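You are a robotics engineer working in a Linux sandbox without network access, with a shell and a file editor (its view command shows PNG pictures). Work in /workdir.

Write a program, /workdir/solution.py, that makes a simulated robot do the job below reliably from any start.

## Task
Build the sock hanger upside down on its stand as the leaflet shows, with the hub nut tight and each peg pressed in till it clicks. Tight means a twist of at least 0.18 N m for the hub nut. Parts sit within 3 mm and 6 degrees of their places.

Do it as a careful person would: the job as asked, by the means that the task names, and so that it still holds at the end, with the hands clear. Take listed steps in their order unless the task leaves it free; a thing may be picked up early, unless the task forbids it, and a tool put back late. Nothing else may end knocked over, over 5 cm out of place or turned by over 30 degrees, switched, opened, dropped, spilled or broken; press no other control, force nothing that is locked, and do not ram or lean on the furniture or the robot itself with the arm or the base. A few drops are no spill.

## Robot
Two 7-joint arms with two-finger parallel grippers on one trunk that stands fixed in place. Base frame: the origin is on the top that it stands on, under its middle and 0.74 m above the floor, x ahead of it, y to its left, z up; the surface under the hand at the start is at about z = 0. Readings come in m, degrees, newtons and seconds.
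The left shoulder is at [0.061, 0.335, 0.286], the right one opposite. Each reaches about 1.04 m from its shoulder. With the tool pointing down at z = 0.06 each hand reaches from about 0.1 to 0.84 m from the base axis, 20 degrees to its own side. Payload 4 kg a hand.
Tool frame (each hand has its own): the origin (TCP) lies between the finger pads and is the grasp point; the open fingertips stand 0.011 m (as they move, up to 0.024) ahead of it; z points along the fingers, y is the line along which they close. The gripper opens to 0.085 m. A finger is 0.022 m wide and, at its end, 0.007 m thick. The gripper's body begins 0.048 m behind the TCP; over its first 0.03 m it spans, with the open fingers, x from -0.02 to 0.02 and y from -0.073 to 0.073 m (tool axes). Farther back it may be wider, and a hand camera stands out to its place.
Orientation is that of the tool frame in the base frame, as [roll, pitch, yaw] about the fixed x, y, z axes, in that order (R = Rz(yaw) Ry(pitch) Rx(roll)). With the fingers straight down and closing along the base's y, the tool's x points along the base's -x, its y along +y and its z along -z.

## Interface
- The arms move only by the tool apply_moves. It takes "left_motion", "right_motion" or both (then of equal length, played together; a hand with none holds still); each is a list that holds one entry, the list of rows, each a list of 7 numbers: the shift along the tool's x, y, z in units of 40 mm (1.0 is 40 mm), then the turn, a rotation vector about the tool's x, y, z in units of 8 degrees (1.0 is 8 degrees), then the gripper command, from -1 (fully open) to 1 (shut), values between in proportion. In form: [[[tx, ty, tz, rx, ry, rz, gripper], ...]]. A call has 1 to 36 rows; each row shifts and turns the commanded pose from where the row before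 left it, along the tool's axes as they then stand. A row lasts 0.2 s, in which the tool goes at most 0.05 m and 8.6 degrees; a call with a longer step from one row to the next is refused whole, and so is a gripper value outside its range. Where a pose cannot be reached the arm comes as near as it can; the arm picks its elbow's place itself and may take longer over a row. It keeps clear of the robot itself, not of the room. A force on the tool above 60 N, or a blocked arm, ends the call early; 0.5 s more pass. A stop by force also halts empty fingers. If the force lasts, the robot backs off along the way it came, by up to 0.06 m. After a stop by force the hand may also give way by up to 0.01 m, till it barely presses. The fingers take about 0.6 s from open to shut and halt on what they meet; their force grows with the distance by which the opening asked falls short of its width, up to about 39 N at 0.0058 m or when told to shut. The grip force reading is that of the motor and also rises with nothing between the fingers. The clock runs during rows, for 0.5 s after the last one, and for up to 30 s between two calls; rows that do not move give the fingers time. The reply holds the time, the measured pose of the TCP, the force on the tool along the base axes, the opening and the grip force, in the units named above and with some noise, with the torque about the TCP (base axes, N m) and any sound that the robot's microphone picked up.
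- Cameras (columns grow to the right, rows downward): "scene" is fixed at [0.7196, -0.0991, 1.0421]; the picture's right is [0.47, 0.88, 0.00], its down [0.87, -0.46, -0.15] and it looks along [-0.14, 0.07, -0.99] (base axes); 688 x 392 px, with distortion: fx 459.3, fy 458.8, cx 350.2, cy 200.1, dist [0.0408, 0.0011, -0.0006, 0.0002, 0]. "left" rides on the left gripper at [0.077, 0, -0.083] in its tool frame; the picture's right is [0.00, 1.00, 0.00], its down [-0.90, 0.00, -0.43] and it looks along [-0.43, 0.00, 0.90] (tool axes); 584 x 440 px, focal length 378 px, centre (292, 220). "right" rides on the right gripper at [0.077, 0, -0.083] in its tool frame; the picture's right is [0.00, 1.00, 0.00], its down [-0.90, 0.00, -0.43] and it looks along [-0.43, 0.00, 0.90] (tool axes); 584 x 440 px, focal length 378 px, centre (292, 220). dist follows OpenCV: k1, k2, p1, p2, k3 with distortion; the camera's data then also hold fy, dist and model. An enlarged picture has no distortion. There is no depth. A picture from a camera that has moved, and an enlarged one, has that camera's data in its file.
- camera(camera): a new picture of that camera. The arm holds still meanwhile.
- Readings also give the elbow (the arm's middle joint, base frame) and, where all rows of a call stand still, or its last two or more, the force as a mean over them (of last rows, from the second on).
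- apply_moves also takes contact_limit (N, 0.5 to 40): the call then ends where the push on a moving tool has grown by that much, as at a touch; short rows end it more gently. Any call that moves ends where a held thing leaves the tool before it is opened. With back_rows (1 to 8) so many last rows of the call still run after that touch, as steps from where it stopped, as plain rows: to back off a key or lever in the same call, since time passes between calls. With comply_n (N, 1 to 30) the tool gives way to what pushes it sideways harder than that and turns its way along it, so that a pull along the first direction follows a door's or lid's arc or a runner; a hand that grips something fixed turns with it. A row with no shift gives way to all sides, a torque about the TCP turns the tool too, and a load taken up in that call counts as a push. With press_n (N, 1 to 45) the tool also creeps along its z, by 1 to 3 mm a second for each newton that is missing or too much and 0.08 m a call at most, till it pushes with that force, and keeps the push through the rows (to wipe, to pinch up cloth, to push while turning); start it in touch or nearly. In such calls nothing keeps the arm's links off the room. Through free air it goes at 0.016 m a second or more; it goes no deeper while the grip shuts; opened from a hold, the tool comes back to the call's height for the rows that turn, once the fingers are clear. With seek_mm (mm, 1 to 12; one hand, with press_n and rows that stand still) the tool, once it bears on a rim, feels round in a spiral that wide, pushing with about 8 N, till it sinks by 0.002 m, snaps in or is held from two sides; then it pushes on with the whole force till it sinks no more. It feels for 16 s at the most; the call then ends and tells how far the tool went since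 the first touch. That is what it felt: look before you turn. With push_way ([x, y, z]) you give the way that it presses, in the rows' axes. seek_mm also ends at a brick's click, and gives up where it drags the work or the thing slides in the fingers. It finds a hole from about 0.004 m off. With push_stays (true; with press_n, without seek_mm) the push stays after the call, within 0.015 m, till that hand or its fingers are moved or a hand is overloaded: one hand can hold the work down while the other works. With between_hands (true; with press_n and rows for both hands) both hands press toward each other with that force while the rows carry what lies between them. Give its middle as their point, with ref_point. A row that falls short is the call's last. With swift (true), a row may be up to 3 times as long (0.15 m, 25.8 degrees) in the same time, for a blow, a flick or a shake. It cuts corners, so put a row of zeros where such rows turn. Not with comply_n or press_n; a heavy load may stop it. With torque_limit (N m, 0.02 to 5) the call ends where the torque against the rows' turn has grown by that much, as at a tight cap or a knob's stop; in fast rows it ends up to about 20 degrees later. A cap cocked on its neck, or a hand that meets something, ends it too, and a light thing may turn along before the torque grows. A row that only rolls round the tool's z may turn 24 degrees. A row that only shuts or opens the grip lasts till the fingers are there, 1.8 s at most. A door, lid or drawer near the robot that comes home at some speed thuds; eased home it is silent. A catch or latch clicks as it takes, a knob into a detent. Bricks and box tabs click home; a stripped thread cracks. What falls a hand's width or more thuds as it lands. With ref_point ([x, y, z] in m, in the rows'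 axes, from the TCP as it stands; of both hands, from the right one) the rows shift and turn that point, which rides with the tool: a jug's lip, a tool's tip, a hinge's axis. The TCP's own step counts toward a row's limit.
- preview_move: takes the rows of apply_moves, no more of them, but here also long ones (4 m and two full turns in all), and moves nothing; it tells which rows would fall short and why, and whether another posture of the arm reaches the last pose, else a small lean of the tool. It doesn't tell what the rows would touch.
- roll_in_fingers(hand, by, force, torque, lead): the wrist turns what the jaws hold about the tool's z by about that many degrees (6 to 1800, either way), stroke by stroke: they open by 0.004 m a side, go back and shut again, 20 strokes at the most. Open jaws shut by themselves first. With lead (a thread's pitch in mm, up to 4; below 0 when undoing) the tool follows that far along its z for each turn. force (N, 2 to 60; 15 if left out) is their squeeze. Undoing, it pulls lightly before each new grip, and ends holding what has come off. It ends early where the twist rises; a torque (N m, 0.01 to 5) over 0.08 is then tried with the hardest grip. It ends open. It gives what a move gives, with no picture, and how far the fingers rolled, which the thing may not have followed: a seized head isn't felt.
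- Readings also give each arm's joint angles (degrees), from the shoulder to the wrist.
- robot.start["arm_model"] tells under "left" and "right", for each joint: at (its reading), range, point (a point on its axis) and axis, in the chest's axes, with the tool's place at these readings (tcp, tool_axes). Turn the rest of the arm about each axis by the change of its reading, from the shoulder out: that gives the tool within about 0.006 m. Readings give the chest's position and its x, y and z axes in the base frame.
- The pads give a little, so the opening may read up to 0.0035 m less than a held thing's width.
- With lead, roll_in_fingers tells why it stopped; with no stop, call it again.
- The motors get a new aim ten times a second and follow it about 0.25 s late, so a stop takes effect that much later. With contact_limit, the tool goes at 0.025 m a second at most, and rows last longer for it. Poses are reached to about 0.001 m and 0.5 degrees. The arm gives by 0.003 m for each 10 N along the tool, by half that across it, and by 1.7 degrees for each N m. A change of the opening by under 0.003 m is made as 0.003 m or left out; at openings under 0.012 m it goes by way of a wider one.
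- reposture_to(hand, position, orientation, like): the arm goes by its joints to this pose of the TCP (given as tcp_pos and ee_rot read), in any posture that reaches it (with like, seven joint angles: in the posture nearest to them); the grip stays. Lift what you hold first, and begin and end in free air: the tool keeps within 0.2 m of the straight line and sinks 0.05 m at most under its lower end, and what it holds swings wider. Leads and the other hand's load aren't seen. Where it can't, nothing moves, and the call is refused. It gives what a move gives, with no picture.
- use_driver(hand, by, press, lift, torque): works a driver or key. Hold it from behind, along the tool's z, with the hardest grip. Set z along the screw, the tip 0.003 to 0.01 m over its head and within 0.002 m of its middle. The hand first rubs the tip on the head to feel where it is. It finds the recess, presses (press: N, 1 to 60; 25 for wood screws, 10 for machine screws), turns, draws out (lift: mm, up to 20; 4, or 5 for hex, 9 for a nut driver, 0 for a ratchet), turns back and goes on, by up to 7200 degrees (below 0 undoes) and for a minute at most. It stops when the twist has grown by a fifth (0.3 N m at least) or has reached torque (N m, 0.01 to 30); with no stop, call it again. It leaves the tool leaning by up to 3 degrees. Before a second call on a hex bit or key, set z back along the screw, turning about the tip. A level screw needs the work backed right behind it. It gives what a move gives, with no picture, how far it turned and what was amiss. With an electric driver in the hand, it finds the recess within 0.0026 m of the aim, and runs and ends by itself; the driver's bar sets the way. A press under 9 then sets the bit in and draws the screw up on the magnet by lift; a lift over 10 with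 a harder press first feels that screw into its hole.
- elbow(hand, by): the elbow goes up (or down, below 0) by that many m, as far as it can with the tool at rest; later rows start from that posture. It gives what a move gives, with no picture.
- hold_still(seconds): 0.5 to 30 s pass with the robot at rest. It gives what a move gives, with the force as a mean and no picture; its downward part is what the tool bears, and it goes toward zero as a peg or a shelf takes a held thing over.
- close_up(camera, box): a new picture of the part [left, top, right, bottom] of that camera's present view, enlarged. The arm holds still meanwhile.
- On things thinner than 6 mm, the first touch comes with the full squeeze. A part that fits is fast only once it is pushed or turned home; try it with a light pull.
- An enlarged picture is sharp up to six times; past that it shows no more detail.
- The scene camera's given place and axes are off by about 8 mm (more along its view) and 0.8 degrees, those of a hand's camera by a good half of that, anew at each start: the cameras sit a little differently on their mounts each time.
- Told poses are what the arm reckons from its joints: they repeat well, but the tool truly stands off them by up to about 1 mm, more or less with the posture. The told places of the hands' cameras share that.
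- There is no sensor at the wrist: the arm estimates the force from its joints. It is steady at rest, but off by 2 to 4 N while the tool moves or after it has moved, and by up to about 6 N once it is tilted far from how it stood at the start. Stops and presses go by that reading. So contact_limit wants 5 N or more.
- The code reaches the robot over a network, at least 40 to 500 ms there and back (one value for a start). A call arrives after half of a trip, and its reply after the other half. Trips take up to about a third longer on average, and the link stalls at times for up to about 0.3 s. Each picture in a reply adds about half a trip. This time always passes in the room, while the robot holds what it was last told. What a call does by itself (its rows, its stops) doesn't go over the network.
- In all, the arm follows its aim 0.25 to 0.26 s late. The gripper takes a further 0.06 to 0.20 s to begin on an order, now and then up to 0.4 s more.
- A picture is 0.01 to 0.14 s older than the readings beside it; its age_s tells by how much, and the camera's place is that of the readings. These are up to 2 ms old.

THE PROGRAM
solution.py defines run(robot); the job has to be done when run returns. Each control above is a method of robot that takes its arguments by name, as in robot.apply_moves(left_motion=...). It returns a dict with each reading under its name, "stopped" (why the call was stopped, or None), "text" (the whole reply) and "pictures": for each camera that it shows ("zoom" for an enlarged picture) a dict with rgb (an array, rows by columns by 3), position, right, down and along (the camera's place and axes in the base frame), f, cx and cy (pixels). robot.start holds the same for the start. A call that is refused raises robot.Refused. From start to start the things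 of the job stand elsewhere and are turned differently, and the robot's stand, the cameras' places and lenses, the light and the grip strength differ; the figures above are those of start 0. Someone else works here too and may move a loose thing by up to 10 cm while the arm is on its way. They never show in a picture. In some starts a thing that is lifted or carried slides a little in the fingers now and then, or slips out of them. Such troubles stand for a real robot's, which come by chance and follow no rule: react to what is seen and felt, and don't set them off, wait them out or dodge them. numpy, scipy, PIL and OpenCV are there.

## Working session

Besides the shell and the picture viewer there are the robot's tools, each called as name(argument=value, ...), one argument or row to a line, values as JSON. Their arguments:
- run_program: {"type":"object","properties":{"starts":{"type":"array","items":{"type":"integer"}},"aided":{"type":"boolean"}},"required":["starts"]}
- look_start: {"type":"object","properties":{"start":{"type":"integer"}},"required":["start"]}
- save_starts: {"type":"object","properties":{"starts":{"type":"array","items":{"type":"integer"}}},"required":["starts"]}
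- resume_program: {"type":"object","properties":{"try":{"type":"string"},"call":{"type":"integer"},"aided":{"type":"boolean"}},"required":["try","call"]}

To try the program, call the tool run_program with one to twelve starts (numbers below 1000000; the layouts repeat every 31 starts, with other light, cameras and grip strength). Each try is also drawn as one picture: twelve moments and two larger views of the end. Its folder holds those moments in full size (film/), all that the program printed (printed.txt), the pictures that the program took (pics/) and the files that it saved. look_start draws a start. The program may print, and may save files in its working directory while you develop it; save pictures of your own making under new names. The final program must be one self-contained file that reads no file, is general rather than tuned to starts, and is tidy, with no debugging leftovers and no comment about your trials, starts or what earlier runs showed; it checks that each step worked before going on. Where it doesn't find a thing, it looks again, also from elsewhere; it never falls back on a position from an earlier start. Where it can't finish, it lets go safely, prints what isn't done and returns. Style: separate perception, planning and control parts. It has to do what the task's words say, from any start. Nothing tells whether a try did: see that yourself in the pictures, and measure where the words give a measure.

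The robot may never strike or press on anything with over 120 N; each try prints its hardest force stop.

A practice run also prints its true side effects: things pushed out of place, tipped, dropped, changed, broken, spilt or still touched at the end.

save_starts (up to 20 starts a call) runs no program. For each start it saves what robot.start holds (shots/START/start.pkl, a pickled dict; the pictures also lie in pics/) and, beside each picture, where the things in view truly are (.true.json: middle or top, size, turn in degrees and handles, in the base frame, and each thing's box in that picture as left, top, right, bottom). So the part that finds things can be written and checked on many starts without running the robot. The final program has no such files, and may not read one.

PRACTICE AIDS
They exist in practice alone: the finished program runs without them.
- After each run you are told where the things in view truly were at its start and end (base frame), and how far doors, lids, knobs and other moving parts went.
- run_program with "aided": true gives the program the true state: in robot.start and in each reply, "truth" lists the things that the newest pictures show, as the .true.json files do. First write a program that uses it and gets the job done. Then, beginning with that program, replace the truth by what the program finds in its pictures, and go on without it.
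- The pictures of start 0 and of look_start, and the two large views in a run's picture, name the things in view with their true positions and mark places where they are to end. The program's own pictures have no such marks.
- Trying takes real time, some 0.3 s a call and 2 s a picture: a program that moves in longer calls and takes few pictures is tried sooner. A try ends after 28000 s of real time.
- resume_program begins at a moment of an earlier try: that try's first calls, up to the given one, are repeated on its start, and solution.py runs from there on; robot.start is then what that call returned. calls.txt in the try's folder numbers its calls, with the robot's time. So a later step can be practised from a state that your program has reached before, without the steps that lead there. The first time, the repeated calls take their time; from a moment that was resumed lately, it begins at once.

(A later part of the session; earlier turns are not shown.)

```bash
cd /workdir; cat src/d_planning.py
```

```text
# =============================================================================
# Planning
# =============================================================================

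STANDOFF = 28 * MM
RELEASE, RECEIVE = 14 * MM, 18 * MM
HIGH = 0.36


@dataclass
class Bench:
    """What is known of the table: where things stand, what lies loose and what is fitted."""

    board: np.ndarray
    leaflet: np.ndarray
    hub: np.ndarray
    loose: list = field(default_factory=list)
    fitted: dict = field(default_factory=dict)

    def ground(self):
        return GROUND.at(self.board)

    def screens(self):
        """What stands up from the table and may hide a part."""
        return [STAND.at(self.board), EASEL.at(self.leaflet)]

    def fixed(self):
        return Solid.union([self.ground(), TRUNK] + self.screens() + self.fitted_solids())

    def obstacles(self, but=None):
        return Solid.union([self.fixed()] + [part.solid() for part in self.loose if part is not but])

    def seat(self, kind, index):
        if kind in PEG_HOLES:
            return peg_seat(self.fitted[ARM, index].pose, kind)
        return seat_on(self.hub, kind, index)

    def hanger_yaw(self):
        """How far the hub is turned from its stand, counterclockwise."""
        return wrap(yaw_of(self.hub[:3, 0]) - yaw_of((self.board @ HUB_ON_BOARD)[:3, 0]), 90)

    def hub_slack(self):
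        """How far the hub can still turn the way that the nut is tightened."""
        return self.hanger_yaw() + HUB_PLAY

    def lacking(self, kind):
        return kind.count - sum(part.kind is kind for part in self.fitted.values())

    def fitted_solids(self, but=()):
        return [part.solid() for part in self.fitted.values() if part.kind not in but and part not in but]

    def move_board(self, change):
        self.board = change @ self.board
        for part in self.loose:
            part.pose = change @ part.pose

    def move_hanger(self, change):
        self.hub = change @ self.hub
        for part in self.fitted.values():
            part.pose = change @ part.pose

    def move_arms(self, places):
        """Takes the fastened arms, by their numbers, to the given places; the rest of the hanger follows."""
        changes = [inverse(self.hub) @ place @ inverse(self.fitted[ARM, index].pose) @ self.hub
                   for index, place in places.items()]
        self.move_hanger(self.hub @ twist(np.mean([untwist(change) for change in changes], axis=0)) @ inverse(self.hub))
        for index, place in places.items():
            change = place @ inverse(self.fitted[ARM, index].pose)
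            for kind in (ARM, *PEG_HOLES):
                if (kind, index) in self.fitted:
                    self.fitted[kind, index].pose = change @ self.fitted[kind, index].pose

    def note(self, view, found):
        """Takes the parts found in a view in place of those that it should have shown."""
        screens = self.screens() + self.fitted_solids()

        def in_full_view(part):
            points = apply(part.level_frame(), np.outer((-0.4, 0, 0.4), (part.kind.footprint[0], 0, 0)))
            return view.shows(points, screens).all() and angle_between(view.eye - points[1], UP) < 45

        kept = [part for part in self.loose if not in_full_view(part)]
        new = [part for part in found if in_full_view(part) or not any(
            old.kind is part.kind and spacing_on_plan(old.pose, part.pose) < 40 * MM for old in kept)]
        self.loose = [part for part in kept + new if self.lacking(part.kind)]


class Reach:
    """Where one arm can bring its tool with the elbow up, and how its last joint then stands."""

    def __init__(self, start, side):
        model = start["arm_model"][side]
        shoulder, elbow, wrist = np.array(model["point"])[[1, 3, 5]]
        self.shoulder = start["chest position"] + shoulder @ np.array(start["chest axes"])
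        self.upper, self.fore, self.hand = np.linalg.norm([elbow - shoulder, wrist - elbow, model["tcp"] - wrist], axis=1)
        wrist_axis, roll_axis = np.array(model["axis"])[5:] @ np.array(model["tool_axes"]).T
        self.roll_sense = np.sign(roll_axis[2])
        self.roll_zero = model["at"][6] + self.roll_sense * yaw_of(wrist_axis)

    def joints_at(self, tool):
        """Places of the elbow and the wrist."""
        wrist = tool[:3, 3] - self.hand * tool[:3, 2]
        span, way = np.linalg.norm(wrist - self.shoulder), unit(wrist - self.shoulder)
        along = (span ** 2 + self.upper ** 2 - self.fore ** 2) / (2 * span)
        rise = np.sqrt(max(self.upper ** 2 - along ** 2, 0.0))
        return self.shoulder + along * way + rise * unit(UP - way * way[2]), wrist

    def strain(self, tool):
        """0 for an easy pose, up to 1 at the limit of the arm."""
        elbow, wrist = self.joints_at(tool)
        span = np.linalg.norm(wrist - self.shoulder) / (self.upper + self.fore)
        return float(max(ramp(span, 0.86, 0.98), ramp(span, 0.48, 0.37),
                         ramp(angle_between(wrist - elbow, tool[:3, 2]), 95, 115)))

    def roll(self, tool):
        elbow, wrist = self.joints_at(tool)
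        return wrap(self.roll_zero - self.roll_sense * yaw_of(np.cross(wrist - elbow, tool[:3, 2]) @ tool[:3, :3]))

    def effort(self, tool, roll_now):
        """A cost for going to a pose: its strain, the way to roll and a last joint near its limit."""
        strain, roll = self.strain(tool), self.roll(tool)
        return np.inf if strain >= 1 else 2 * strain + abs(roll - roll_now) / 180 + 1.5 * ramp(abs(roll), 140, 175)

    def extra_roll(self, start, goal, roll_now):
        """A whole turn, if the last joint cannot take the short way round from start to goal; else 0."""
        rolls = [self.roll(tool) for tool in [start] + glide(start, goal)]
        roll = roll_now + wrap(np.diff(rolls)).sum()
        return -360 * self.roll_sense * round((roll - rolls[-1]) / 360) * (abs(roll) > 168)


def glide(start, goal, extra_roll=0.0, step=48 * MM, most_turn=8.4):
    """Poses, one for each row, on the straight way from start to goal."""
    swing = unit(np.cross(start[:3, 2], goal[:3, 2])) * angle_between(start[:3, 2], goal[:3, 2])
    roll = yaw_of(goal[:3, 0] @ (twist([0, 0, 0, *swing]) @ start)[:3, :3]) + extra_roll
    count = int(np.ceil(max(distance(start, goal) / step, np.hypot(np.linalg.norm(swing), roll) / most_turn, 1)))
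    return [pose(start[:3, 3] + share * (goal - start)[:3, 3],
                 (twist([0, 0, 0, *swing * share]) @ start @ turn("z", roll * share))[:3, :3])
            for share in np.arange(1, count + 1) / count]


def at_height(tool, height):
    return shift(z=max(height - tool[2, 3], 0.0)) @ tool


def plan_route(start, goal, body, obstacles, reach, roll_now):
    """Poses from start to goal that keep the body (given in the tool's frame) off the obstacles.

    The way is straight if it can be; else it backs out, crosses at some height and comes in again.
    """
    def clearance(tool):
        return obstacles.near(tool[:3, 3], 0.4).gap(body.at(tool))

    at_start, at_goal = clearance(start), clearance(goal)

    def shortfall(tool):
        wanted = min(18 * MM, at_start + 0.15 * distance(tool, start), at_goal + 0.15 * distance(tool, goal))
        return max(wanted - 1.5 * MM - clearance(tool), 5 * MM * (reach.strain(tool) >= 1), 0.0)

    options, extra_roll = [], reach.extra_roll(start, goal, roll_now)
    for out, back, height in itertools.product((0, 0.05, 0.11), (0, 0.05, 0.11), (-1, 0, 0.16, 0.2, 0.25, 0.31, HIGH)):
        first, last = start @ shift(z=-out), goal @ shift(z=-back)
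        height = height if height < 0 else max(height, first[2, 3], last[2, 3])
        corners = [start, first, at_height(first, height), at_height(last, height), last, goal]
        options.append([leg for leg in zip(corners, corners[1:], (0, 0, extra_roll, 0, 0))
                        if leg[2] or not np.allclose(leg[0], leg[1], atol=1e-5)])
    best, least = [], np.inf
    for legs in sorted(options, key=lambda legs: sum(distance(a, b) + 0.03 for a, b, _ in legs)):
        worst = 0.0
        for tool in (tool for leg in legs for tool in glide(*leg, step=24 * MM)):
            worst = max(worst, shortfall(tool))
            if worst >= least:
                break
        if worst < least:
            best, least = legs, worst
        if least == 0:
            break
    return [tool for leg in best for tool in glide(*leg) + [leg[1]]] or [goal]


def plan_look(spot, yaws, reach, roll_now, bench, rise=0.12):
    """A tool pose from which the hand camera sees a spot, or None. The first yaws are preferred."""
    obstacles = bench.obstacles()
    screens = Solid.union(bench.screens() + bench.fitted_solids())
    around = spot + np.array([(0, 0, 0)] + [0.025 * heading(yaw) for yaw in range(0, 360, 60)])
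    toward_shoulder = unit((reach.shoulder - spot) * [1, 1, 0])
    options = []
    for (rank, yaw), higher, lean in itertools.product(enumerate(yaws), (0, 0.04, 0.08, 0.13), (0, 20)):
        way = unit(-UP - np.tan(np.radians(lean)) * toward_shoulder)
        tool = frame(spot - way * (rise + higher), way, heading(yaw))
        hidden = screens.hides(around, (tool @ CAMERA_ON_TOOL)[:3, 3]).mean()
        options.append((reach.effort(tool, roll_now) + 0.7 * (rank // 2) + 15 * higher + lean / 15 + 4 * hidden, tool))
    return next((tool for cost, tool in sorted(options, key=lambda option: option[0])
                 if cost < np.inf and obstacles.gap(gripper(FULL_OPENING).at(tool)) > 15 * MM), None)


# ----- Grasps -----

@dataclass
class Grasp:
    tool: np.ndarray
    opening: float
    load: Load
    cost: float


def grip_sites(part):
    """Where the jaws may be laid on a part: a frame (z into it, y across it), the width, a cost."""
    place = part.pose
    if part.kind is NUT:
        site, width = (tool_down((0, 0, 9 * MM), 0), NUT.width) if place[2, 2] > 0 else (shift(z=2 * MM), 58 * MM)
        return [(place @ site @ turn("z", yaw), width, 0.0) for yaw in range(0, 180, 30)]
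    length, usual_top, other_top = (0, 2, 1) if part.kind is ARM else (2, 0, 1)
    top = usual_top if abs(place[2, usual_top]) > abs(place[2, other_top]) else other_top
    middle = frame(place[:3, 3], -np.sign(place[2, top]) * place[:3, top], place[:3, length])
    if part.kind is ARM:
        width = ARM.width if top == usual_top else 12 * MM
        return [(middle @ shift(x=x * MM, z=-1 * MM), width, abs(x) / 30) for x in (0, 12, -12, 26, -26, 40, -40, 54, -54)]
    width = part.kind.width if top == usual_top else 15 * MM
    across = [(middle @ shift(x=x * MM), width, abs(x - 7) / 15) for x in (7, 3, 10, -4, -12, -20, -28)]
    lengthwise = [(middle @ turn("z", 90) @ shift(x=x * MM), 2 * PEG_HALF_LENGTH, 5 + abs(x) / 6) for x in (0, 4, -4, 7, -7)]
    return across + lengthwise + [(middle @ shift(x=27 * MM), 16.5 * MM, 3.0)]


def is_ready(load):
    """Whether a part is held so that it can be fitted."""
    most_shift, most_tilt = load.kind.leeway
    offsets = [load.in_hand @ grip for grip in load.kind.grips]
    return any(np.hypot(*offset[:2, 3]) <= most_shift and abs(offset[2, 3]) <= most_shift + 3 * MM
               and angle_between(offset[:3, 2], UP) <= most_tilt and offset[0, 0] > 0.8 for offset in offsets)


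def taking_poses(load):
    """Poses, in the holding tool's frame, from which the other hand can take the load ready to be fitted."""
    holder = Solid.union([gripper(load.width), gripper(load.width + RELEASE)])
    taker = Solid.union([gripper(load.kind.width), gripper(load.kind.width + RECEIVE)])
    options = []
    for tool in (load.in_hand @ grip for grip in load.kind.grips):
        if (angle_between(tool[:3, 2], UP) > 50 and all(angle(tool, option) > 1 for option in options)
                and holder.gap(taker.at(tool)) > 0.5 * MM):
            options.append(tool)
    return options


def detour_cost(load):
    """What a hold costs in further handling."""
    if is_ready(load):
        return 0.0
    if taking_poses(load):
        return 0.0 if load.kind in PEG_HOLES else 6.0
    return 9.0


def plan_grasp(part, obstacles, reach, roll_now, failed=(), judge=detour_cost, most_cost=np.inf):
    """The best grasp of a loose part that leaves the fingers some room, or None.

    The tool may pitch about its closing line, and lean across a narrow part, which then rolls
    into line with the pads.
    """
    obstacles = obstacles.near(part.pose[:3, 3], 0.25)
    with_part = Solid.union([obstacles, part.solid()])
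    stances = []
    for (site, width, cost), flip, pitch, lean in itertools.product(
            grip_sites(part), (0, 180), (0, 14, -14, 28, -28), (0, 10, -10, 19, -19)):
        if lean and width > ARM.width:
            continue
        tilted = turn("y", pitch) @ shift(z=-fingertip(width))
        square, stance = (site @ turn("z", flip) @ turn("x", by) @ tilted for by in (0, lean))
        cost += abs(pitch) / 14 + abs(lean) / 6 + angle_between(stance[:3, 2], -UP) / 30 + reach.effort(stance, roll_now)
        cost += 3 * sum(distance(stance, tool) < 9 * MM and angle(stance, tool) < 8 for tool in failed)
        stances.append((cost, stance, inverse(square) @ part.pose, width))
    best = None
    for cost, stance, in_hand, width in sorted(stances, key=lambda option: option[0]):
        if cost >= most_cost:
            break
        if obstacles.gap(gripper(width + 4 * MM).at(shift(z=4 * MM) @ stance @ shift(z=-1.5 * MM))) < 1.2 * MM:
            continue
        cost += judge(Load(part.kind, shift(z=-4 * MM) @ in_hand, width))
        for depth, slack in itertools.product((4.5, 2.5, 0.5, -1.5), (14, 9, 6, 4)):
            total = cost + (4.5 - depth) ** 2 / 12
            if total + (5 - min(slack / 2, 5)) ** 2 / 2 >= most_cost:
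                continue
            tool, opening = stance @ shift(z=depth * MM), width + slack * MM
            jaws = gripper(opening)
            room = min(with_part.gap(jaws.at(shift(z=4 * MM) @ tool)) / MM, 5.0)
            total += (5 - room) ** 2 / 2
            if (room >= 1.2 and total < most_cost and obstacles.gap(gripper(width).at(tool)) > 0.5 * MM
                    and all(with_part.gap(jaws.at(tool @ shift(z=-back * MM))) > 0.5 * MM for back in (0, 15, 35, 60))):
                best, most_cost = Grasp(tool, opening, Load(part.kind, shift(z=-depth * MM) @ in_hand, width), total), total
    return best


def beyond_board(point, board):
    """How far a point lies outside the board's outline; below 0 inside."""
    return float((np.abs(apply(inverse(board), point))[:2] - SLAB.max(axis=0)[:2]).max())


def plan_drag(part, bench, reach, roll_now):
    """Where to set the shut fingers on a hemmed-in part, and the shift that draws it clear; or None."""
    level, solid = part.level_frame(), part.solid()
    fixed, obstacles = bench.fixed().near(level[:3, 3], 0.35), bench.obstacles(but=part).near(level[:3, 3], 0.35)
    sides = obstacles.some(obstacles.corners[..., 2].max(axis=1) > solid.corners[..., 2].min() + 5 * MM)
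    snug = min(fixed.gap(solid.at(shift(z=3 * MM))), 0.0) - 0.5 * MM
    pulls = []
    for yaw, length in itertools.product(range(0, 360, 15), (14, 30, 50, 75)):
        pull = heading(yaw) * length * MM
        outside = beyond_board(level[:3, 3] + pull, bench.board)
        if (outside < max(22 * MM, beyond_board(level[:3, 3], bench.board)) and all(
                fixed.gap(solid.at(pose(pull * share + 3 * MM * UP))) > snug for share in (0.15, 0.3, 0.5, 0.75, 1))):
            freedom = min(sides.gap(solid.at(pose(pull))), 50 * MM) / MM
            pulls.append((length / 8 - freedom + 25 * ramp(outside, -25 * MM, 10 * MM), pull))
    top = min(solid.corners[..., 2].max(), level[2, 3] + 15 * MM) - level[2, 3]
    touches = []
    for along, yaw, axis, lean in itertools.product((0, 0.2, -0.2), range(0, 360, 30), "xy", range(-45, 46, 15)):
        tool = tool_down(apply(level, (along * part.kind.footprint[0], 0, top)), yaw) @ turn(axis, lean)
        lowest_edge = -np.sign(tool[2, :2].round(3)) * (11 * MM, 7 * MM)
        tool = tool @ shift(*-lowest_edge, -fingertip(0))
        touches.append((reach.effort(tool, roll_now) + abs(lean) / 10 + 4 * abs(along), tool))

    def is_clear(*tools):
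        return all(fixed.gap(gripper(0).at(shift(z=4 * MM) @ tool)) > 3 * MM for tool in tools)

    tools = list(itertools.islice((tool for cost, tool in sorted(touches, key=lambda option: option[0])
                                   if cost < np.inf and is_clear(tool, tool @ shift(z=-STANDOFF))), 30))
    return next(((tool, pull) for _, pull in sorted(pulls, key=lambda option: option[0])[:16] for tool in tools
                 if is_clear(*(pose(pull * share) @ tool for share in (1, 0.5, 0.2)))), None)


def plan_put_aside(load, bench, reach, roll_now, next_reaches):
    """A tool pose that lays the load on a free spot of the board, where one of next_reaches gets it; or None."""
    obstacles = Solid.union([bench.obstacles(), HANGER.at(bench.board @ HUB_ON_BOARD)])
    sides = obstacles.some(obstacles.corners[..., 2].max(axis=1) > bench.board[2, 3] + BOARD_TOP + 4 * MM)
    hold = min((turn("x", over) @ lie @ inverse(load.in_hand) for over in (0, 180) for lie in load.kind.lies),
               key=lambda tool: round(tool[2, 2], 3))
    if angle_between(hold[:3, 2], -UP) > 45:
        # A part that is held end on is set down aslant, so that it comes to lie flat.
        holds = [tool_down((0, 0, 0), 0) @ turn("y", by) @ shift(*-load.in_hand[:3, 3]) for by in (-45, 45)]
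        hold = min(holds, key=lambda tool: np.ptp(load.kind.solid.at(tool @ load.in_hand).corners[..., 2])
                   - 0.005 * tool[2, 0])
    solid = load.kind.solid.at(hold @ load.in_hand)
    rise = BOARD_TOP - solid.corners[..., 2].min()
    spots = apply(bench.board, [(x, y, rise) for x in np.arange(-0.3, 0.31, 0.02) for y in np.arange(-0.12, 0.121, 0.02)])
    options = []
    for spot in spots[sides.ranges(spots).min(axis=0) > 18 * MM]:
        next_strain = min(other.strain(tool_down(spot, 0)) for other in next_reaches)
        for place in (flat_pose(spot, yaw) for yaw in range(0, 360, 45)):
            cost = reach.effort(place @ hold, roll_now) + 2 * next_strain + 20 * (next_strain > 0.9)
            if cost < np.inf:
                cost += 8 * ramp(sides.near(spot, 0.12).gap(solid.at(place)), 50 * MM, 0)
                options.append((cost + 4 * ramp(beyond_board(spot, bench.board), -75 * MM, -25 * MM) ** 2, place @ hold))
    jaws = gripper(min(load.width + RELEASE, FULL_OPENING))
    return next((tool for _, tool in sorted(options, key=lambda option: option[0])
                 if all(sides.gap(jaws.at(tool @ shift(z=-back))) > 6 * MM for back in (0, 0.03, 0.06))), None)


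def plan_handover(load, giver, taker, giver_roll, taker_roll, here, bench):
    """The giver's tool pose and the taker's relative to it, low over the board; or None.

    The two tools form a V, each on the side of its own shoulder.
    """
    obstacles = bench.obstacles()
    giving = Solid.union([gripper(load.width + RELEASE), load.kind.solid.at(load.in_hand)])
    taking = gripper(load.kind.width + RECEIVE)
    options = []
    for other in taking_poses(load):
        vee = frame(load.in_hand[:3, 3], unit(UP + other[:3, 2] + [1e-3, 0, 0]), UP - other[:3, 2])
        for along, height, swing in itertools.product((-0.22, -0.11, 0, 0.11, 0.22), (0.1, 0.15, 0.2, 0.25), (0, 25, -25)):
            place = tool_down(apply(bench.board, (along, 0, height)), yaw_of(taker.shoulder - giver.shoulder) + swing)
            tool = place @ inverse(vee)
            cost = giver.effort(tool, giver_roll) + taker.effort(tool @ other, taker_roll)
            options.append((cost + 8 * height + 4 * spacing_on_plan(place, here) + abs(swing) / 40, tool, other))
    return next(((tool, other) for cost, tool, other in sorted(options, key=lambda option: option[0])
                 if cost < np.inf and all(obstacles.gap(body.at(place @ shift(z=-back))) > 20 * MM for back in (0, 0.07)
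                                          for body, place in ((giving, tool), (taking, tool @ other)))), None)
```

```bash
cd /workdir; cat src/e_control.py
```

```text
# =============================================================================
# Control
# =============================================================================

class Mishap(Exception):
    """A step went wrong in a way that another attempt may mend."""


class Lost(Mishap):
    """The hanger does not show where it was thought to be."""


class UpsideDown(Exception):
    """A peg sinks home without a click: its arm, whose faces look alike, lies the wrong way up."""

    def __init__(self, index):
        super().__init__(f"arm {index + 1} lies upside down")
        self.index = index


class Unfinished(Exception):
    """The job cannot be finished."""


class Link:
    """The robot's controls and its newest readings."""

    def __init__(self, robot):
        self.robot, self.readings, self.sounds = robot, dict(robot.start), ""

    def call(self, control, **arguments):
        try:
            reply = getattr(self.robot, control)(**arguments)
        except self.robot.Refused as refusal:
            raise Mishap(f"{control} was refused: {refusal}") from refusal
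        self.readings.update(reply)
        self.sounds += str(reply.get("heard") or "")
        return reply

    def heard_click(self):
        """Whether something has clicked home since this was last asked."""
        sounds, self.sounds = self.sounds, ""
        return "snap" in sounds or "click" in sounds


class Hand:
    """One arm with its gripper and camera. aim is the pose that it was last told to take."""

    ROW_SHIFT, ROW_TURN, MOST_ROWS = 40 * MM, 8.0, 36
    GIVE = 0.55 * MM  # for each newton
    REST_POSTURE = (0.0, 30.0, -20.0, 80.0, 0.0, 70.0)

    def __init__(self, link, side):
        self.link, self.side = link, side
        self.reach = Reach(link.robot.start, side)
        self.lens = View(link.robot.start["pictures"][side])
        self.correction = SAME
        self.aim, self.opening, self.load = self.tool, self.gap, None

    def reading(self, name):
        return self.link.readings[f"{self.side}_{name}"]

    @property
    def tool(self):
        return pose(self.reading("tcp_pos"), Rotation.from_euler("xyz", self.reading("ee_rot"), degrees=True).as_matrix())

    @property
    def gap(self):
        return min(self.reading("finger_gap"), FULL_OPENING)

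    @property
    def roll(self):
        return self.reading("joint angles")[6]

    def held(self):
        return Part(self.load.kind, self.tool @ self.load.in_hand)

    def body(self):
        """The gripper and its load, in the tool's frame."""
        if self.load:
            return Solid.union([gripper(self.load.width), self.load.kind.solid.at(self.load.in_hand)])
        return Solid.union([gripper(self.gap), gripper(self.opening)])

    # ----- Pictures -----

    def view(self):
        return View(self.link.call("camera", camera=self.side)["pictures"][self.side], self.correction, self.gap)

    def zoom(self, points, margin=12 * MM):
        """An enlarged picture that holds the points."""
        local = apply(inverse(self.tool @ CAMERA_ON_TOOL @ self.correction), np.reshape(points, (-1, 3)))
        pixels, size = self.lens.pixels(local), np.array(self.lens.tones.shape[1::-1])
        spans = np.ptp(pixels, axis=0) + 2 * margin * self.lens.focal / max(local[:, 2].min(), 0.05)
        half = size / 2 * np.clip((spans / size).max(), 1 / 5, 1)
        middle = np.clip((pixels.min(axis=0) + pixels.max(axis=0)) / 2, half, size - half)
        frame_box = [int(value) for value in (*(middle - half), *(middle + half))]
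        picture = self.link.call("close_up", camera=self.side, box=frame_box)["pictures"]["zoom"]
        return View(picture, self.correction, self.gap)

    # ----- Motion -----

    def play(self, poses, **options):
        """Runs the tool through the poses, one row each. Returns why it stopped early, or None."""
        scale = [self.ROW_SHIFT] * 3 + [self.ROW_TURN] * 3
        rows = [[*(untwist(inverse(before) @ after) / scale).tolist(), float(1 - 2 * self.opening / FULL_OPENING)]
                for before, after in zip([self.aim] + poses, poses)]
        for first in range(0, len(rows), self.MOST_ROWS):
            last = min(first + self.MOST_ROWS, len(rows))
            stopped = self.link.call("apply_moves", **{f"{self.side}_motion": [rows[first:last]]}, **options)["stopped"]
            self.aim = self.tool if stopped else poses[last - 1]
            if self.load and self.gap < 3 * MM:
                raise Mishap(f"the {self.load.kind.name} slipped out of the {self.side} hand")
            if stopped:
                return stopped
        return None

    def is_at(self, goal, most_shift=2.5 * MM, most_turn=1.5):
        return distance(self.tool, goal) < most_shift and angle(self.tool, goal) < most_turn

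    def slide(self, goal, exact=False):
        """A short straight move through free air."""
        for _ in range(3 if exact else 2):
            self.play(glide(self.aim, goal) + [goal])
            if self.is_at(goal, 0.6 * MM, 0.8) if exact else self.is_at(goal):
                return
            self.aim = self.tool
        if not self.is_at(goal, 5 * MM, 3):
            raise Mishap(f"the {self.side} hand was held up")

    def travel(self, goal, obstacles, opening=None):
        """A move on a planned route. If the arm falls short, it tries again from another posture."""
        if opening is not None:
            if abs(opening - self.gap) > 3 * MM and obstacles.gap(gripper(opening).at(self.aim)) < 4 * MM:
                self.slide(self.aim @ shift(z=-50 * MM))
            self.opening = opening
        for attempt in range(4):
            if attempt == 2:
                self.change_posture(at_height(goal, HIGH), obstacles)
            self.play(plan_route(self.aim, goal, self.body(), obstacles, self.reach, self.roll))
            if self.is_at(goal):
                return
            self.aim = self.tool
        raise Mishap(f"the {self.side} hand cannot get to its place")

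    def change_posture(self, goal, obstacles):
        """Rises, then goes to a high pose by the joints, in the usual elbow-up posture."""
        top = at_height(self.aim, HIGH)
        self.play(plan_route(self.aim, top, self.body(), obstacles, self.reach, self.roll))
        self.link.call("reposture_to", hand=self.side, position=goal[:3, 3].tolist(),
                       orientation=Rotation.from_matrix(goal[:3, :3]).as_euler("xyz", degrees=True).tolist(),
                       like=[*self.REST_POSTURE, float(np.clip(self.reach.roll(goal), -170, 170))])
        self.aim = self.tool

    def feel(self, goal, near_enough=2 * MM):
        """Goes toward goal until it touches something. Returns how far it stayed short."""
        way = unit(goal[:3, 3] - self.aim[:3, 3])
        for limit in (6, 7):
            stopped = self.play(glide(self.aim, goal) + [goal], contact_limit=limit)
            short = float((goal - self.tool)[:3, 3] @ way)
            if not stopped or short < near_enough:
                break
        return short

    def press(self, force, way):
        """Pushes along a direction, then eases off. Returns whether something was heard to click home."""
        unloaded = np.array(self.reading("ft_force"))
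        self.play([self.aim] * 8, press_n=force, push_way=(way @ self.aim[:3, :3]).tolist())
        for _ in range(3):
            push = float((unloaded - self.reading("ft_force")) @ way)
            if push < 3:
                break
            self.aim = self.tool
            self.play(glide(self.aim, pose(-way * push * self.GIVE) @ self.aim))
        self.aim = self.tool
        return self.link.heard_click()

    def wipe(self, pull, force):
        """Bears down on what it touches and draws it along."""
        rows = [self.aim] * 3 + glide(self.aim, pose(pull) @ self.aim, step=5 * MM)
        self.play(rows, press_n=force, push_way=(-UP @ self.aim[:3, :3]).tolist())
        self.aim = self.tool

    def turn_against(self, degrees, torque):
        """Turns about the tool's axis until the twist has grown by torque. Returns whether it did."""
        return bool(self.play(glide(self.aim, self.aim @ turn("z", degrees), most_turn=2), torque_limit=torque))

    # ----- Fingers -----

    def screw(self, degrees, torque):
        """Rolls the nut along its thread, stroke by stroke. Returns why it stopped early, or an empty text."""
        reply = self.link.call("roll_in_fingers", hand=self.side, by=degrees, torque=torque,
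                               lead=float(np.copysign(THREAD_PITCH_MM, degrees)))
        self.aim, self.opening = self.tool, self.gap
        return reply["stopped"] or ""

    def set_opening(self, opening):
        self.opening = float(np.clip(opening, 0, FULL_OPENING))
        self.play([self.aim])

    def shut_on(self, width):
        """Shuts the jaws. Returns whether something of about that width is between them."""
        self.set_opening(0)
        return abs(self.gap - width) < 3.5 * MM + 0.1 * width

    def release(self):
        self.load = None
        self.set_opening(self.gap + RELEASE)
```

```bash
cd /workdir; sed -n 1,400p src/f_job.py
```

```text
# =============================================================================
# The job
# =============================================================================

PARKING = (0.45, 0.42, 0.33)
UNSEEN = Solid([box(-2000, 2000, -2000, 2000, -50, 275)])
NUT_TORQUE = 0.4
PEG_FORCES = (36, 44)
PROBES_MM = ((0, 0), (-1.5, 0), (1.5, 0), (0, 1.4), (0, -1.4), (3, 0), (-3, 0))
HOVER = {ARM: 30 * MM, NUT: 85 * MM, YELLOW_PEG: 32 * MM, RED_PEG: 32 * MM}
SURE = 0.5
"""The least share of its edges that a part must show to count as found."""


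class Job:
    def __init__(self, robot):
        self.link = Link(robot)
        self.hands = [Hand(self.link, side) for side in ("left", "right")]
        self.bench, self.boards = None, {}
        self.failed_grasps, self.setbacks = [], []
        self.next_hands = self.hands
        self.first_arms, self.doubts = [], [0.0] * ARM.count
        self.nut_tight, self.unclicked = False, []

    def build(self):
        self.persist(self.find_the_bench)
        for hand in self.hands:
            self.persist(self.calibrate, hand)
        self.persist(self.clear_the_stand, attempts=14)
        for _ in range(5):
            try:
                return self.assemble()
            except UpsideDown as finding:
                print(f"Undoing the nut: {finding}.")
                self.persist(self.take_nut_off)
                self.persist(self.turn_arm_over, finding.index)
        raise Unfinished("the pegs do not click into one of the arms")

    def assemble(self):
        """The steps of the leaflet. The arms that may have tumbled over get their pegs first."""
        self.persist(self.turn_hub_to_its_stop)
        for _ in range(5):
            self.fit_all(ARM, range(ARM.count))
            if self.persist(self.check_the_arms):
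                break
        if self.bench.lacking(ARM):
            raise Unfinished("the arms do not stay on their pins")
        self.fit_all(NUT, [0])
        self.persist(self.tighten_nut)
        self.persist(self.straighten)
        for kind in PEG_HOLES:
            self.fit_all(kind, sorted(range(kind.count), key=lambda index: -self.doubts[index]))
        self.persist(self.check_the_hanger)

    def persist(self, step, *arguments, attempts=8):
        """Runs a step, and after a mishap runs it again with empty hands."""
        last = None
        for _ in range(attempts):
            try:
                self.empty_hands()
                if isinstance(last, Lost):
                    self.take_stock()
                return step(*arguments)
            except Mishap as mishap:
                last = mishap
                print(f"Trying again: {mishap}.")
        raise Unfinished(str(last))

    def left_to_do(self):
        counts = {kind: self.bench.lacking(kind) if self.bench else kind.count for kind in KINDS}
        return ([f"fit {count} x {kind.name}" for kind, count in counts.items() if count]
                + ["tighten the hub nut"] * (not self.nut_tight)
                + [f"press {kind.name} {index + 1} in till it clicks" for kind, index in self.unclicked])

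    # ----- The two hands -----

    def partner(self, hand):
        return self.hands[hand is self.hands[0]]

    def obstacles(self):
        return self.bench.obstacles() if self.bench else UNSEEN

    def parking_pose(self, hand):
        place = np.multiply(PARKING, (1, np.sign(hand.reach.shoulder[1]), 1))
        return min((tool_down(place, yaw) for yaw in range(0, 360, 10)), key=lambda tool: hand.reach.effort(tool, hand.roll))

    def park(self, hand):
        goal = self.parking_pose(hand)
        if distance(hand.aim, goal) > 0.01:
            other = self.partner(hand)
            hand.travel(goal, Solid.union([self.obstacles(), other.body().at(other.tool)]))
        if hand.reading("joint angles")[1] < -10:
            hand.change_posture(at_height(goal, HIGH), self.obstacles())

    def hand_for(self, spot):
        """The hand that works most easily over a spot, with the other one out of its way."""
        hand = min(self.hands, key=lambda hand: np.linalg.norm(hand.reach.shoulder - spot) + 0.3 * np.linalg.norm(hand.aim[:3, 3] - spot))
        self.park(self.partner(hand))
        return hand

    def empty_hands(self):
        for hand in self.hands:
            if hand.load and hand.gap < 3 * MM:
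                below = flat_pose([*hand.held().pose[:2, 3], 19 * MM], 0)
                self.bench.loose.append(Part(hand.load.kind, below @ hand.load.kind.lies[0], 0.6))
                hand.release()
        for hand in self.hands:
            if hand.load:
                self.park(self.partner(hand))
                self.put_aside(hand)

    def let_go(self):
        """Lays down whatever is held and takes both hands away."""
        self.next_hands = self.hands
        for step in [self.empty_hands] * 2 + [lambda hand=hand: self.park(hand) for hand in self.hands]:
            try:
                step()
            except Mishap as mishap:
                print(f"While letting go: {mishap}.")

    # ----- Finding things -----

    def scene_view(self):
        for hand in self.hands:
            self.park(hand)
        return View(self.link.call("camera", camera="scene")["pictures"]["scene"])

    def find_the_bench(self):
        view = self.scene_view()
        board, score = find_board(view)
        for hand in self.hands:
            if score < SURE:
                hand.travel(tool_down((0.5, 0.4 * hand.reach.shoulder[1], 0.45), 180), UNSEEN)
                view = hand.view()
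                board, score = find_board(view)
        if score < SURE:
            raise Mishap("the work board was not found")
        leaflet, _ = find_leaflet(view, board)
        level = flat_pose([*board[:2, 3], 0], yaw_of(board[:3, 0]))
        self.bench = Bench(level, level @ inverse(board) @ leaflet, level @ HUB_ON_BOARD)
        self.note_scene(view, board)
        self.first_arms = [part.pose for part in self.bench.loose
                           if part.kind is ARM and beyond_board(part.pose[:3, 3], level) < 0]

    def note_scene(self, view, board_as_seen):
        view.pose = self.bench.board @ inverse(board_as_seen) @ view.pose
        self.note(view)

    def note(self, view):
        bench = self.bench
        bench.note(view, find_parts(view, bench.board, [EASEL.at(bench.leaflet)], bench.fitted.values()))

    def calibrate(self, hand):
        """Looks at the stand from four sides, to learn where it is and how the hand's camera sits."""
        bench = self.bench
        self.park(self.partner(hand))
        over = bench.hub[:3, 3] + 0.125 * UP
        middle = min(range(0, 360, 10), key=lambda yaw: abs(hand.reach.roll(tool_down(over, yaw))))
        tools = sorted((tool_down(over, middle + side) for side in (-90, 0, 90)),
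                       key=lambda tool: abs(hand.reach.roll(tool) - 90 * np.sign(hand.roll)))
        way = unit(-UP + 0.5 * unit((over - hand.reach.shoulder) * [1, 1, 0]))
        views = []
        for tool in tools + [frame(bench.hub[:3, 3] - 0.135 * way, way, tools[-1][:3, 0])]:
            hand.travel(tool, bench.obstacles(), FULL_OPENING)
            views.append(hand.view())
        correction, board, hub, score = calibrate(views, bench.board)
        if score < SURE:
            raise Mishap(f"the {hand.side} camera did not find the stand")
        change = board @ inverse(bench.board)
        bench.move_board(change)
        bench.leaflet, bench.hub = change @ bench.leaflet, hub
        hand.correction, self.boards[hand] = correction, board

    def take_stock(self):
        """Finds the board and the hanger again, in case they have been pushed."""
        bench = self.bench
        hand, view = self.view_of_hanger(0.2)
        rough = search_pose(view, BOARD, self.boards[hand], 30 * MM, 2 * MM, (0, -2, 2), bench.fitted_solids())
        board, score = fit_pose([view], BOARD, rough, (2, 2, 0.5, 0, 0, 1), NEAR, bench.fitted_solids())
        if score > SURE:
            change = board @ inverse(self.boards[hand])
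            bench.move_board(change)
            self.boards = {who: change @ place for who, place in self.boards.items()}
        quarters = wrap(yaw_of(bench.hub[:3, 0]) - yaw_of((bench.board @ HUB_ON_BOARD)[:3, 0])) - bench.hanger_yaw()
        shape, but = (CROSS, [ARM]) if (NUT, 0) in bench.fitted else (HUB, [])
        hub = search_pose(view, shape, bench.board @ HUB_ON_BOARD @ turn("z", quarters), 4 * MM, 1 * MM,
                          range(-6, 7), bench.fitted_solids(but))
        bench.move_hanger(hub @ inverse(bench.hub))

    def look_at(self, hand, spot, yaws=range(0, 360, 45), rise=0.12):
        bench = self.bench
        tool = plan_look(spot, yaws, hand.reach, hand.roll, bench, rise)
        if tool is None:
            raise Mishap(f"the {hand.side} hand finds no place to look from")
        hand.travel(tool, bench.obstacles(), FULL_OPENING)
        view = hand.view()
        board, score = fit_pose([view], BOARD, self.boards[hand], (1, 1, 0.5, 0, 0, 0.2), FINE, bench.fitted_solids())
        bench.board = board if score > SURE else self.boards[hand]
        self.note(view)
        return view

    def search(self, kind):
        """Looks for a missing part with the scene camera, then close by with the hands' cameras."""
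        bench = self.bench
        view = self.scene_view()
        self.note_scene(view, fit_pose([view], BOARD, bench.board, (15, 15, 12, 0.7, 0.7, 1), (20, 14, 10, 7, 5, 4, 3))[0])
        for x, y in [(0, 0), (0, -0.1), (0.1, 0), (0, 0.1), (-0.1, 0)] + list(itertools.product((-0.4, -0.24, 0.24, 0.4), (-0.1, 0.12))):
            if self.candidates(kind):
                return
            spot = apply(bench.board, (x, y, BOARD_TOP))
            hand = self.hand_for(spot)
            if plan_look(spot, range(0, 360, 45), hand.reach, hand.roll, bench, 0.2) is not None:
                self.look_at(hand, spot, rise=0.2)
        if not self.candidates(kind):
            self.setbacks = []
            raise Mishap(f"no loose {kind.name} was found")

    def setbacks_at(self, part, hand=None):
        return sum(kind is part.kind and spacing_on_plan(place, part.pose) < 25 * MM and hand in (None, who)
                   for kind, place, who in self.setbacks)

    def candidates(self, kind):
        return [part for part in self.bench.loose if part.kind is kind and self.setbacks_at(part) < 2 + 4 * (part.score > 0.7)]

    def choose(self, parts, wanted_hands):
        """The easiest of the parts to go for, and the hand to do it."""
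        def cost(hand, part):
            spot = part.pose[:3, 3]
            way = unit(-UP + 0.4 * unit((spot - hand.reach.shoulder) * [1, 1, 0]))
            upright, leaning = (hand.reach.strain(frame(spot, z, (1, 0, 0))) for z in (-UP, way))
            return (3 * upright + 30 * (min(upright, leaning) > 0.95) + 4 * (hand not in wanted_hands) - 10 * part.score
                    + 2 * self.setbacks_at(part, hand) + 2 * np.linalg.norm(hand.reach.shoulder - spot))

        hand, part = min(itertools.product(self.hands, parts), key=lambda pair: cost(*pair))
        self.park(self.partner(hand))
        return hand, part

    def inspect(self, hand, part):
        """Finds a part again from close by, and with it what lies round it."""
        bench, kind = self.bench, part.kind
        self.setbacks.append((kind, part.pose, hand))
        for _ in range(3):
            level = part.level_frame()
            yaws = range(0, 360, 45) if kind is NUT else [yaw_of(level[:3, 0]) + by for by in (0, 180, 90, 270, 45, 225, 135, 315)]
            view = self.look_at(hand, level[:3, 3], yaws)
            near = sorted((other for other in bench.loose if other.kind is kind and other is not part),
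                          key=lambda other: spacing_on_plan(other.pose, level))
            if not near or not 45 * MM < spacing_on_plan(near[0].pose, level) < 0.14 or part in bench.loose:
                break
            part = near[0]
        close = [other for other in bench.loose if spacing_on_plan(other.pose, level) < (other.kind.footprint[0] + kind.footprint[0]) / 2 + 20 * MM]
        views = [view, hand.zoom(apply(level, box(-50, 50, -50, 50, 0, 0)), kind.footprint[0] / 5)]
        bench.loose = [other for other in bench.loose if other not in close]
        found = self.settle(views, close)
        if not any(other.kind is kind for other in found) and spacing_on_plan(level, bench.hub) < 0.18:
            found = self.settle(views, [other for other in find_parts(view, bench.board, [], bench.fitted.values(), 0.092)
                                        if other.kind is kind and spacing_on_plan(other.pose, bench.hub) < 0.14])
        found = [other for other in found if other.kind is kind]
        if not found:
            raise Mishap(f"the {kind.name} is not where it was seen")
        return min(found, key=lambda other: spacing_on_plan(other.pose, level))

    def settle(self, views, rough_parts):
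        """Locates rough parts exactly and enters those that prove real. Returns them."""
        bench, found = self.bench, []
        screens = [STAND.at(bench.board)] + bench.fitted_solids()
        for part in sorted((locate(views, rough, bench.fixed(), screens) for rough in rough_parts), key=lambda part: -part.score):
            others = [BOARD.solid.at(bench.board)] + bench.fitted_solids() + [other.solid() for other in found]
            if part.score > SURE and all(other.gap(part.solid()) > -5 * MM for other in others):
                found.append(part)
        bench.loose += found
        return found

    # ----- Handling -----

    def pick(self, hand, part, judge=detour_cost):
        """Grasps a located part and lifts it. One that is hemmed in is drawn clear instead."""
        bench = self.bench
        obstacles = bench.obstacles(but=part)
        grasp = plan_grasp(part, obstacles, hand.reach, hand.roll, self.failed_grasps, judge, most_cost=19)
        if grasp is None or (grasp.cost - judge(grasp.load) > 10 and self.setbacks_at(part) < 3):
            drag = plan_drag(part, bench, hand.reach, hand.roll)
            if drag:
                self.drag(hand, *drag)
                raise Mishap(f"the {part.kind.name} had to be drawn clear first")
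        if grasp is None:
            raise Mishap(f"the {hand.side} hand finds no grasp on the {part.kind.name}")
        tool = self.approach(hand, part, grasp.tool, grasp.opening)
        self.failed_grasps.append(tool)
        short = hand.feel(tool)
        if short > 3.5 * MM or not hand.shut_on(grasp.load.width):
            hand.set_opening(grasp.opening)
            hand.slide(tool @ shift(z=-STANDOFF))
            raise Mishap(f"the fingers missed the {part.kind.name}")
        self.failed_grasps.pop()
        bench.loose.remove(part)
        hand.load = Load(part.kind, shift(z=short) @ grasp.load.in_hand, grasp.load.width)
        hand.slide(hand.aim @ shift(z=-STANDOFF))

    def approach(self, hand, part, tool, opening):
        """Stops short of a tool pose on a part and looks once more. Returns that pose, corrected."""
        hand.travel(tool @ shift(z=-STANDOFF), self.obstacles(), opening)
        view = hand.zoom(part.solid().corners)
        seen, score = fit_pose([view], part.kind.shape, part.pose, (2, 2, 0.3, 0, 0, 2 * (part.kind is not NUT)), FINE,
                               [STAND.at(self.bench.board)] + self.bench.fitted_solids(), SAME)
        if score < 0.42 or distance(seen, part.pose) > 4 * MM:
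            raise Mishap(f"the {part.kind.name} has moved")
        tool, part.pose = seen @ inverse(part.pose) @ tool, seen
        hand.slide(tool @ shift(z=-0.6 * STANDOFF), exact=True)
        return tool

    def drag(self, hand, tool, pull):
        hand.travel(tool @ shift(z=-STANDOFF), self.obstacles(), 0.0)
        hand.slide(shift(z=5 * MM) @ tool, exact=True)
        if hand.feel(shift(z=-4 * MM) @ tool, 7 * MM) < 8 * MM:
            hand.wipe(pull, 7)
        hand.slide(hand.aim @ shift(z=-STANDOFF))

    def put_aside(self, hand):
        """Lays the load on a free spot, from where it can be grasped anew."""
        bench = self.bench
        tool = plan_put_aside(hand.load, bench, hand.reach, hand.roll, [other.reach for other in self.next_hands])
        if tool is None:
            raise Mishap(f"there is no room to lay down the {hand.load.kind.name}")
        hand.travel(shift(z=STANDOFF) @ tool, bench.obstacles())
        hand.feel(shift(z=-12 * MM) @ tool, 16 * MM)
        bench.loose.append(hand.held())
        hand.release()
        hand.slide(hand.aim @ shift(z=-STANDOFF))

    def check_load(self, hand, view):
        load, score = fit_load(view, hand.tool, hand.load)
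        if score < 0.45:
            raise Mishap(f"the {load.kind.name} does not sit in the {hand.side} hand as it should")
        hand.load = load

    def hand_over(self, giver, taker):
        bench = self.bench
        plan = plan_handover(giver.load, giver.reach, taker.reach, giver.roll, taker.roll, giver.aim, bench)
        if plan is None:
            raise Mishap(f"the {giver.load.kind.name} needs another grip")
        tool, planned = plan
        giver.travel(tool, bench.obstacles())
        self.check_load(giver, giver.zoom(giver.held().solid().corners))
        kind, options = giver.load.kind, taking_poses(giver.load)
        if not options or angle(min(options, key=lambda option: angle(option, planned)), planned) > 35:
            raise Mishap(f"the {kind.name} has slid too far to be passed over")
        grip = giver.tool @ min(options, key=lambda option: angle(option, planned))
        taker.travel(grip @ shift(z=-40 * MM), Solid.union([bench.obstacles(), giver.body().at(giver.tool)]), kind.width + RECEIVE)
        if taker.feel(grip) > 4 * MM or not taker.shut_on(kind.width):
            taker.set_opening(kind.width + RECEIVE)
            taker.slide(grip @ shift(z=-60 * MM))
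            raise Mishap(f"the {taker.side} hand missed the {kind.name}")
        taker.load = Load(kind, inverse(taker.tool) @ giver.held().pose, kind.width)
        giver.release()
        giver.slide(giver.aim @ shift(z=-60 * MM))
        self.park(giver)

    def fetch(self, kind, index):
        """Returns a hand that holds a part of that kind, ready for its seat."""
        seat = self.bench.seat(kind, index)
        strains = {hand: hand.reach.strain(shift(z=HOVER[kind]) @ seat @ kind.grips[0]) for hand in self.hands}
        fitters = [hand for hand in self.hands if strains[hand] <= max(0.8, min(strains.values()))]
        self.next_hands = [self.partner(hand) for hand in fitters] if kind in PEG_HOLES else fitters
        if not self.candidates(kind):
            self.search(kind)
        hand, part = self.choose(self.candidates(kind), self.next_hands)
        part = self.inspect(hand, part)
        if kind is ARM:
            stray = min((spacing_on_plan(part.pose, place) for place in self.first_arms), default=0.0)
            self.doubts[index] = max(self.doubts[index], stray * (stray > 25 * MM))
        self.pick(hand, part, detour_cost if hand in self.next_hands else lambda load: 0.0)
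        if is_ready(hand.load) and hand in fitters:
            return hand
        if self.partner(hand) not in fitters:
            raise Mishap(f"the {kind.name} needs another grip")
        self.hand_over(hand, self.partner(hand))
        return self.partner(hand)

    def clear_the_stand(self):
        """Moves aside the pegs and the nut if the finished arms would hem them in."""
        bench, passed = self.bench, []
        self.next_hands = self.hands

        def hemmed_in(part, most_cost):
            obstacles = Solid.union([bench.fixed(), HANGER.at(bench.board @ HUB_ON_BOARD)])
            return not any(plan_grasp(part, obstacles, hand.reach, 0.0, most_cost=most_cost) for hand in self.hands)

        while True:
            doubtful = [part for kind in (NUT, *PEG_HOLES) for part in self.candidates(kind)
                        if spacing_on_plan(part.pose, bench.hub) < 0.19
                        and all(spacing_on_plan(part.pose, place) > 12 * MM for place in passed)
                        and any(hemmed_in(Part(kind, part.level_frame() @ turn("z", end) @ kind.lies[0]), 3.5) for end in (0, 180))]
            if not doubtful:
                return
            hand, part = self.choose(doubtful, self.hands)
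            part = self.inspect(hand, part)
            if hemmed_in(part, 5.0):
```

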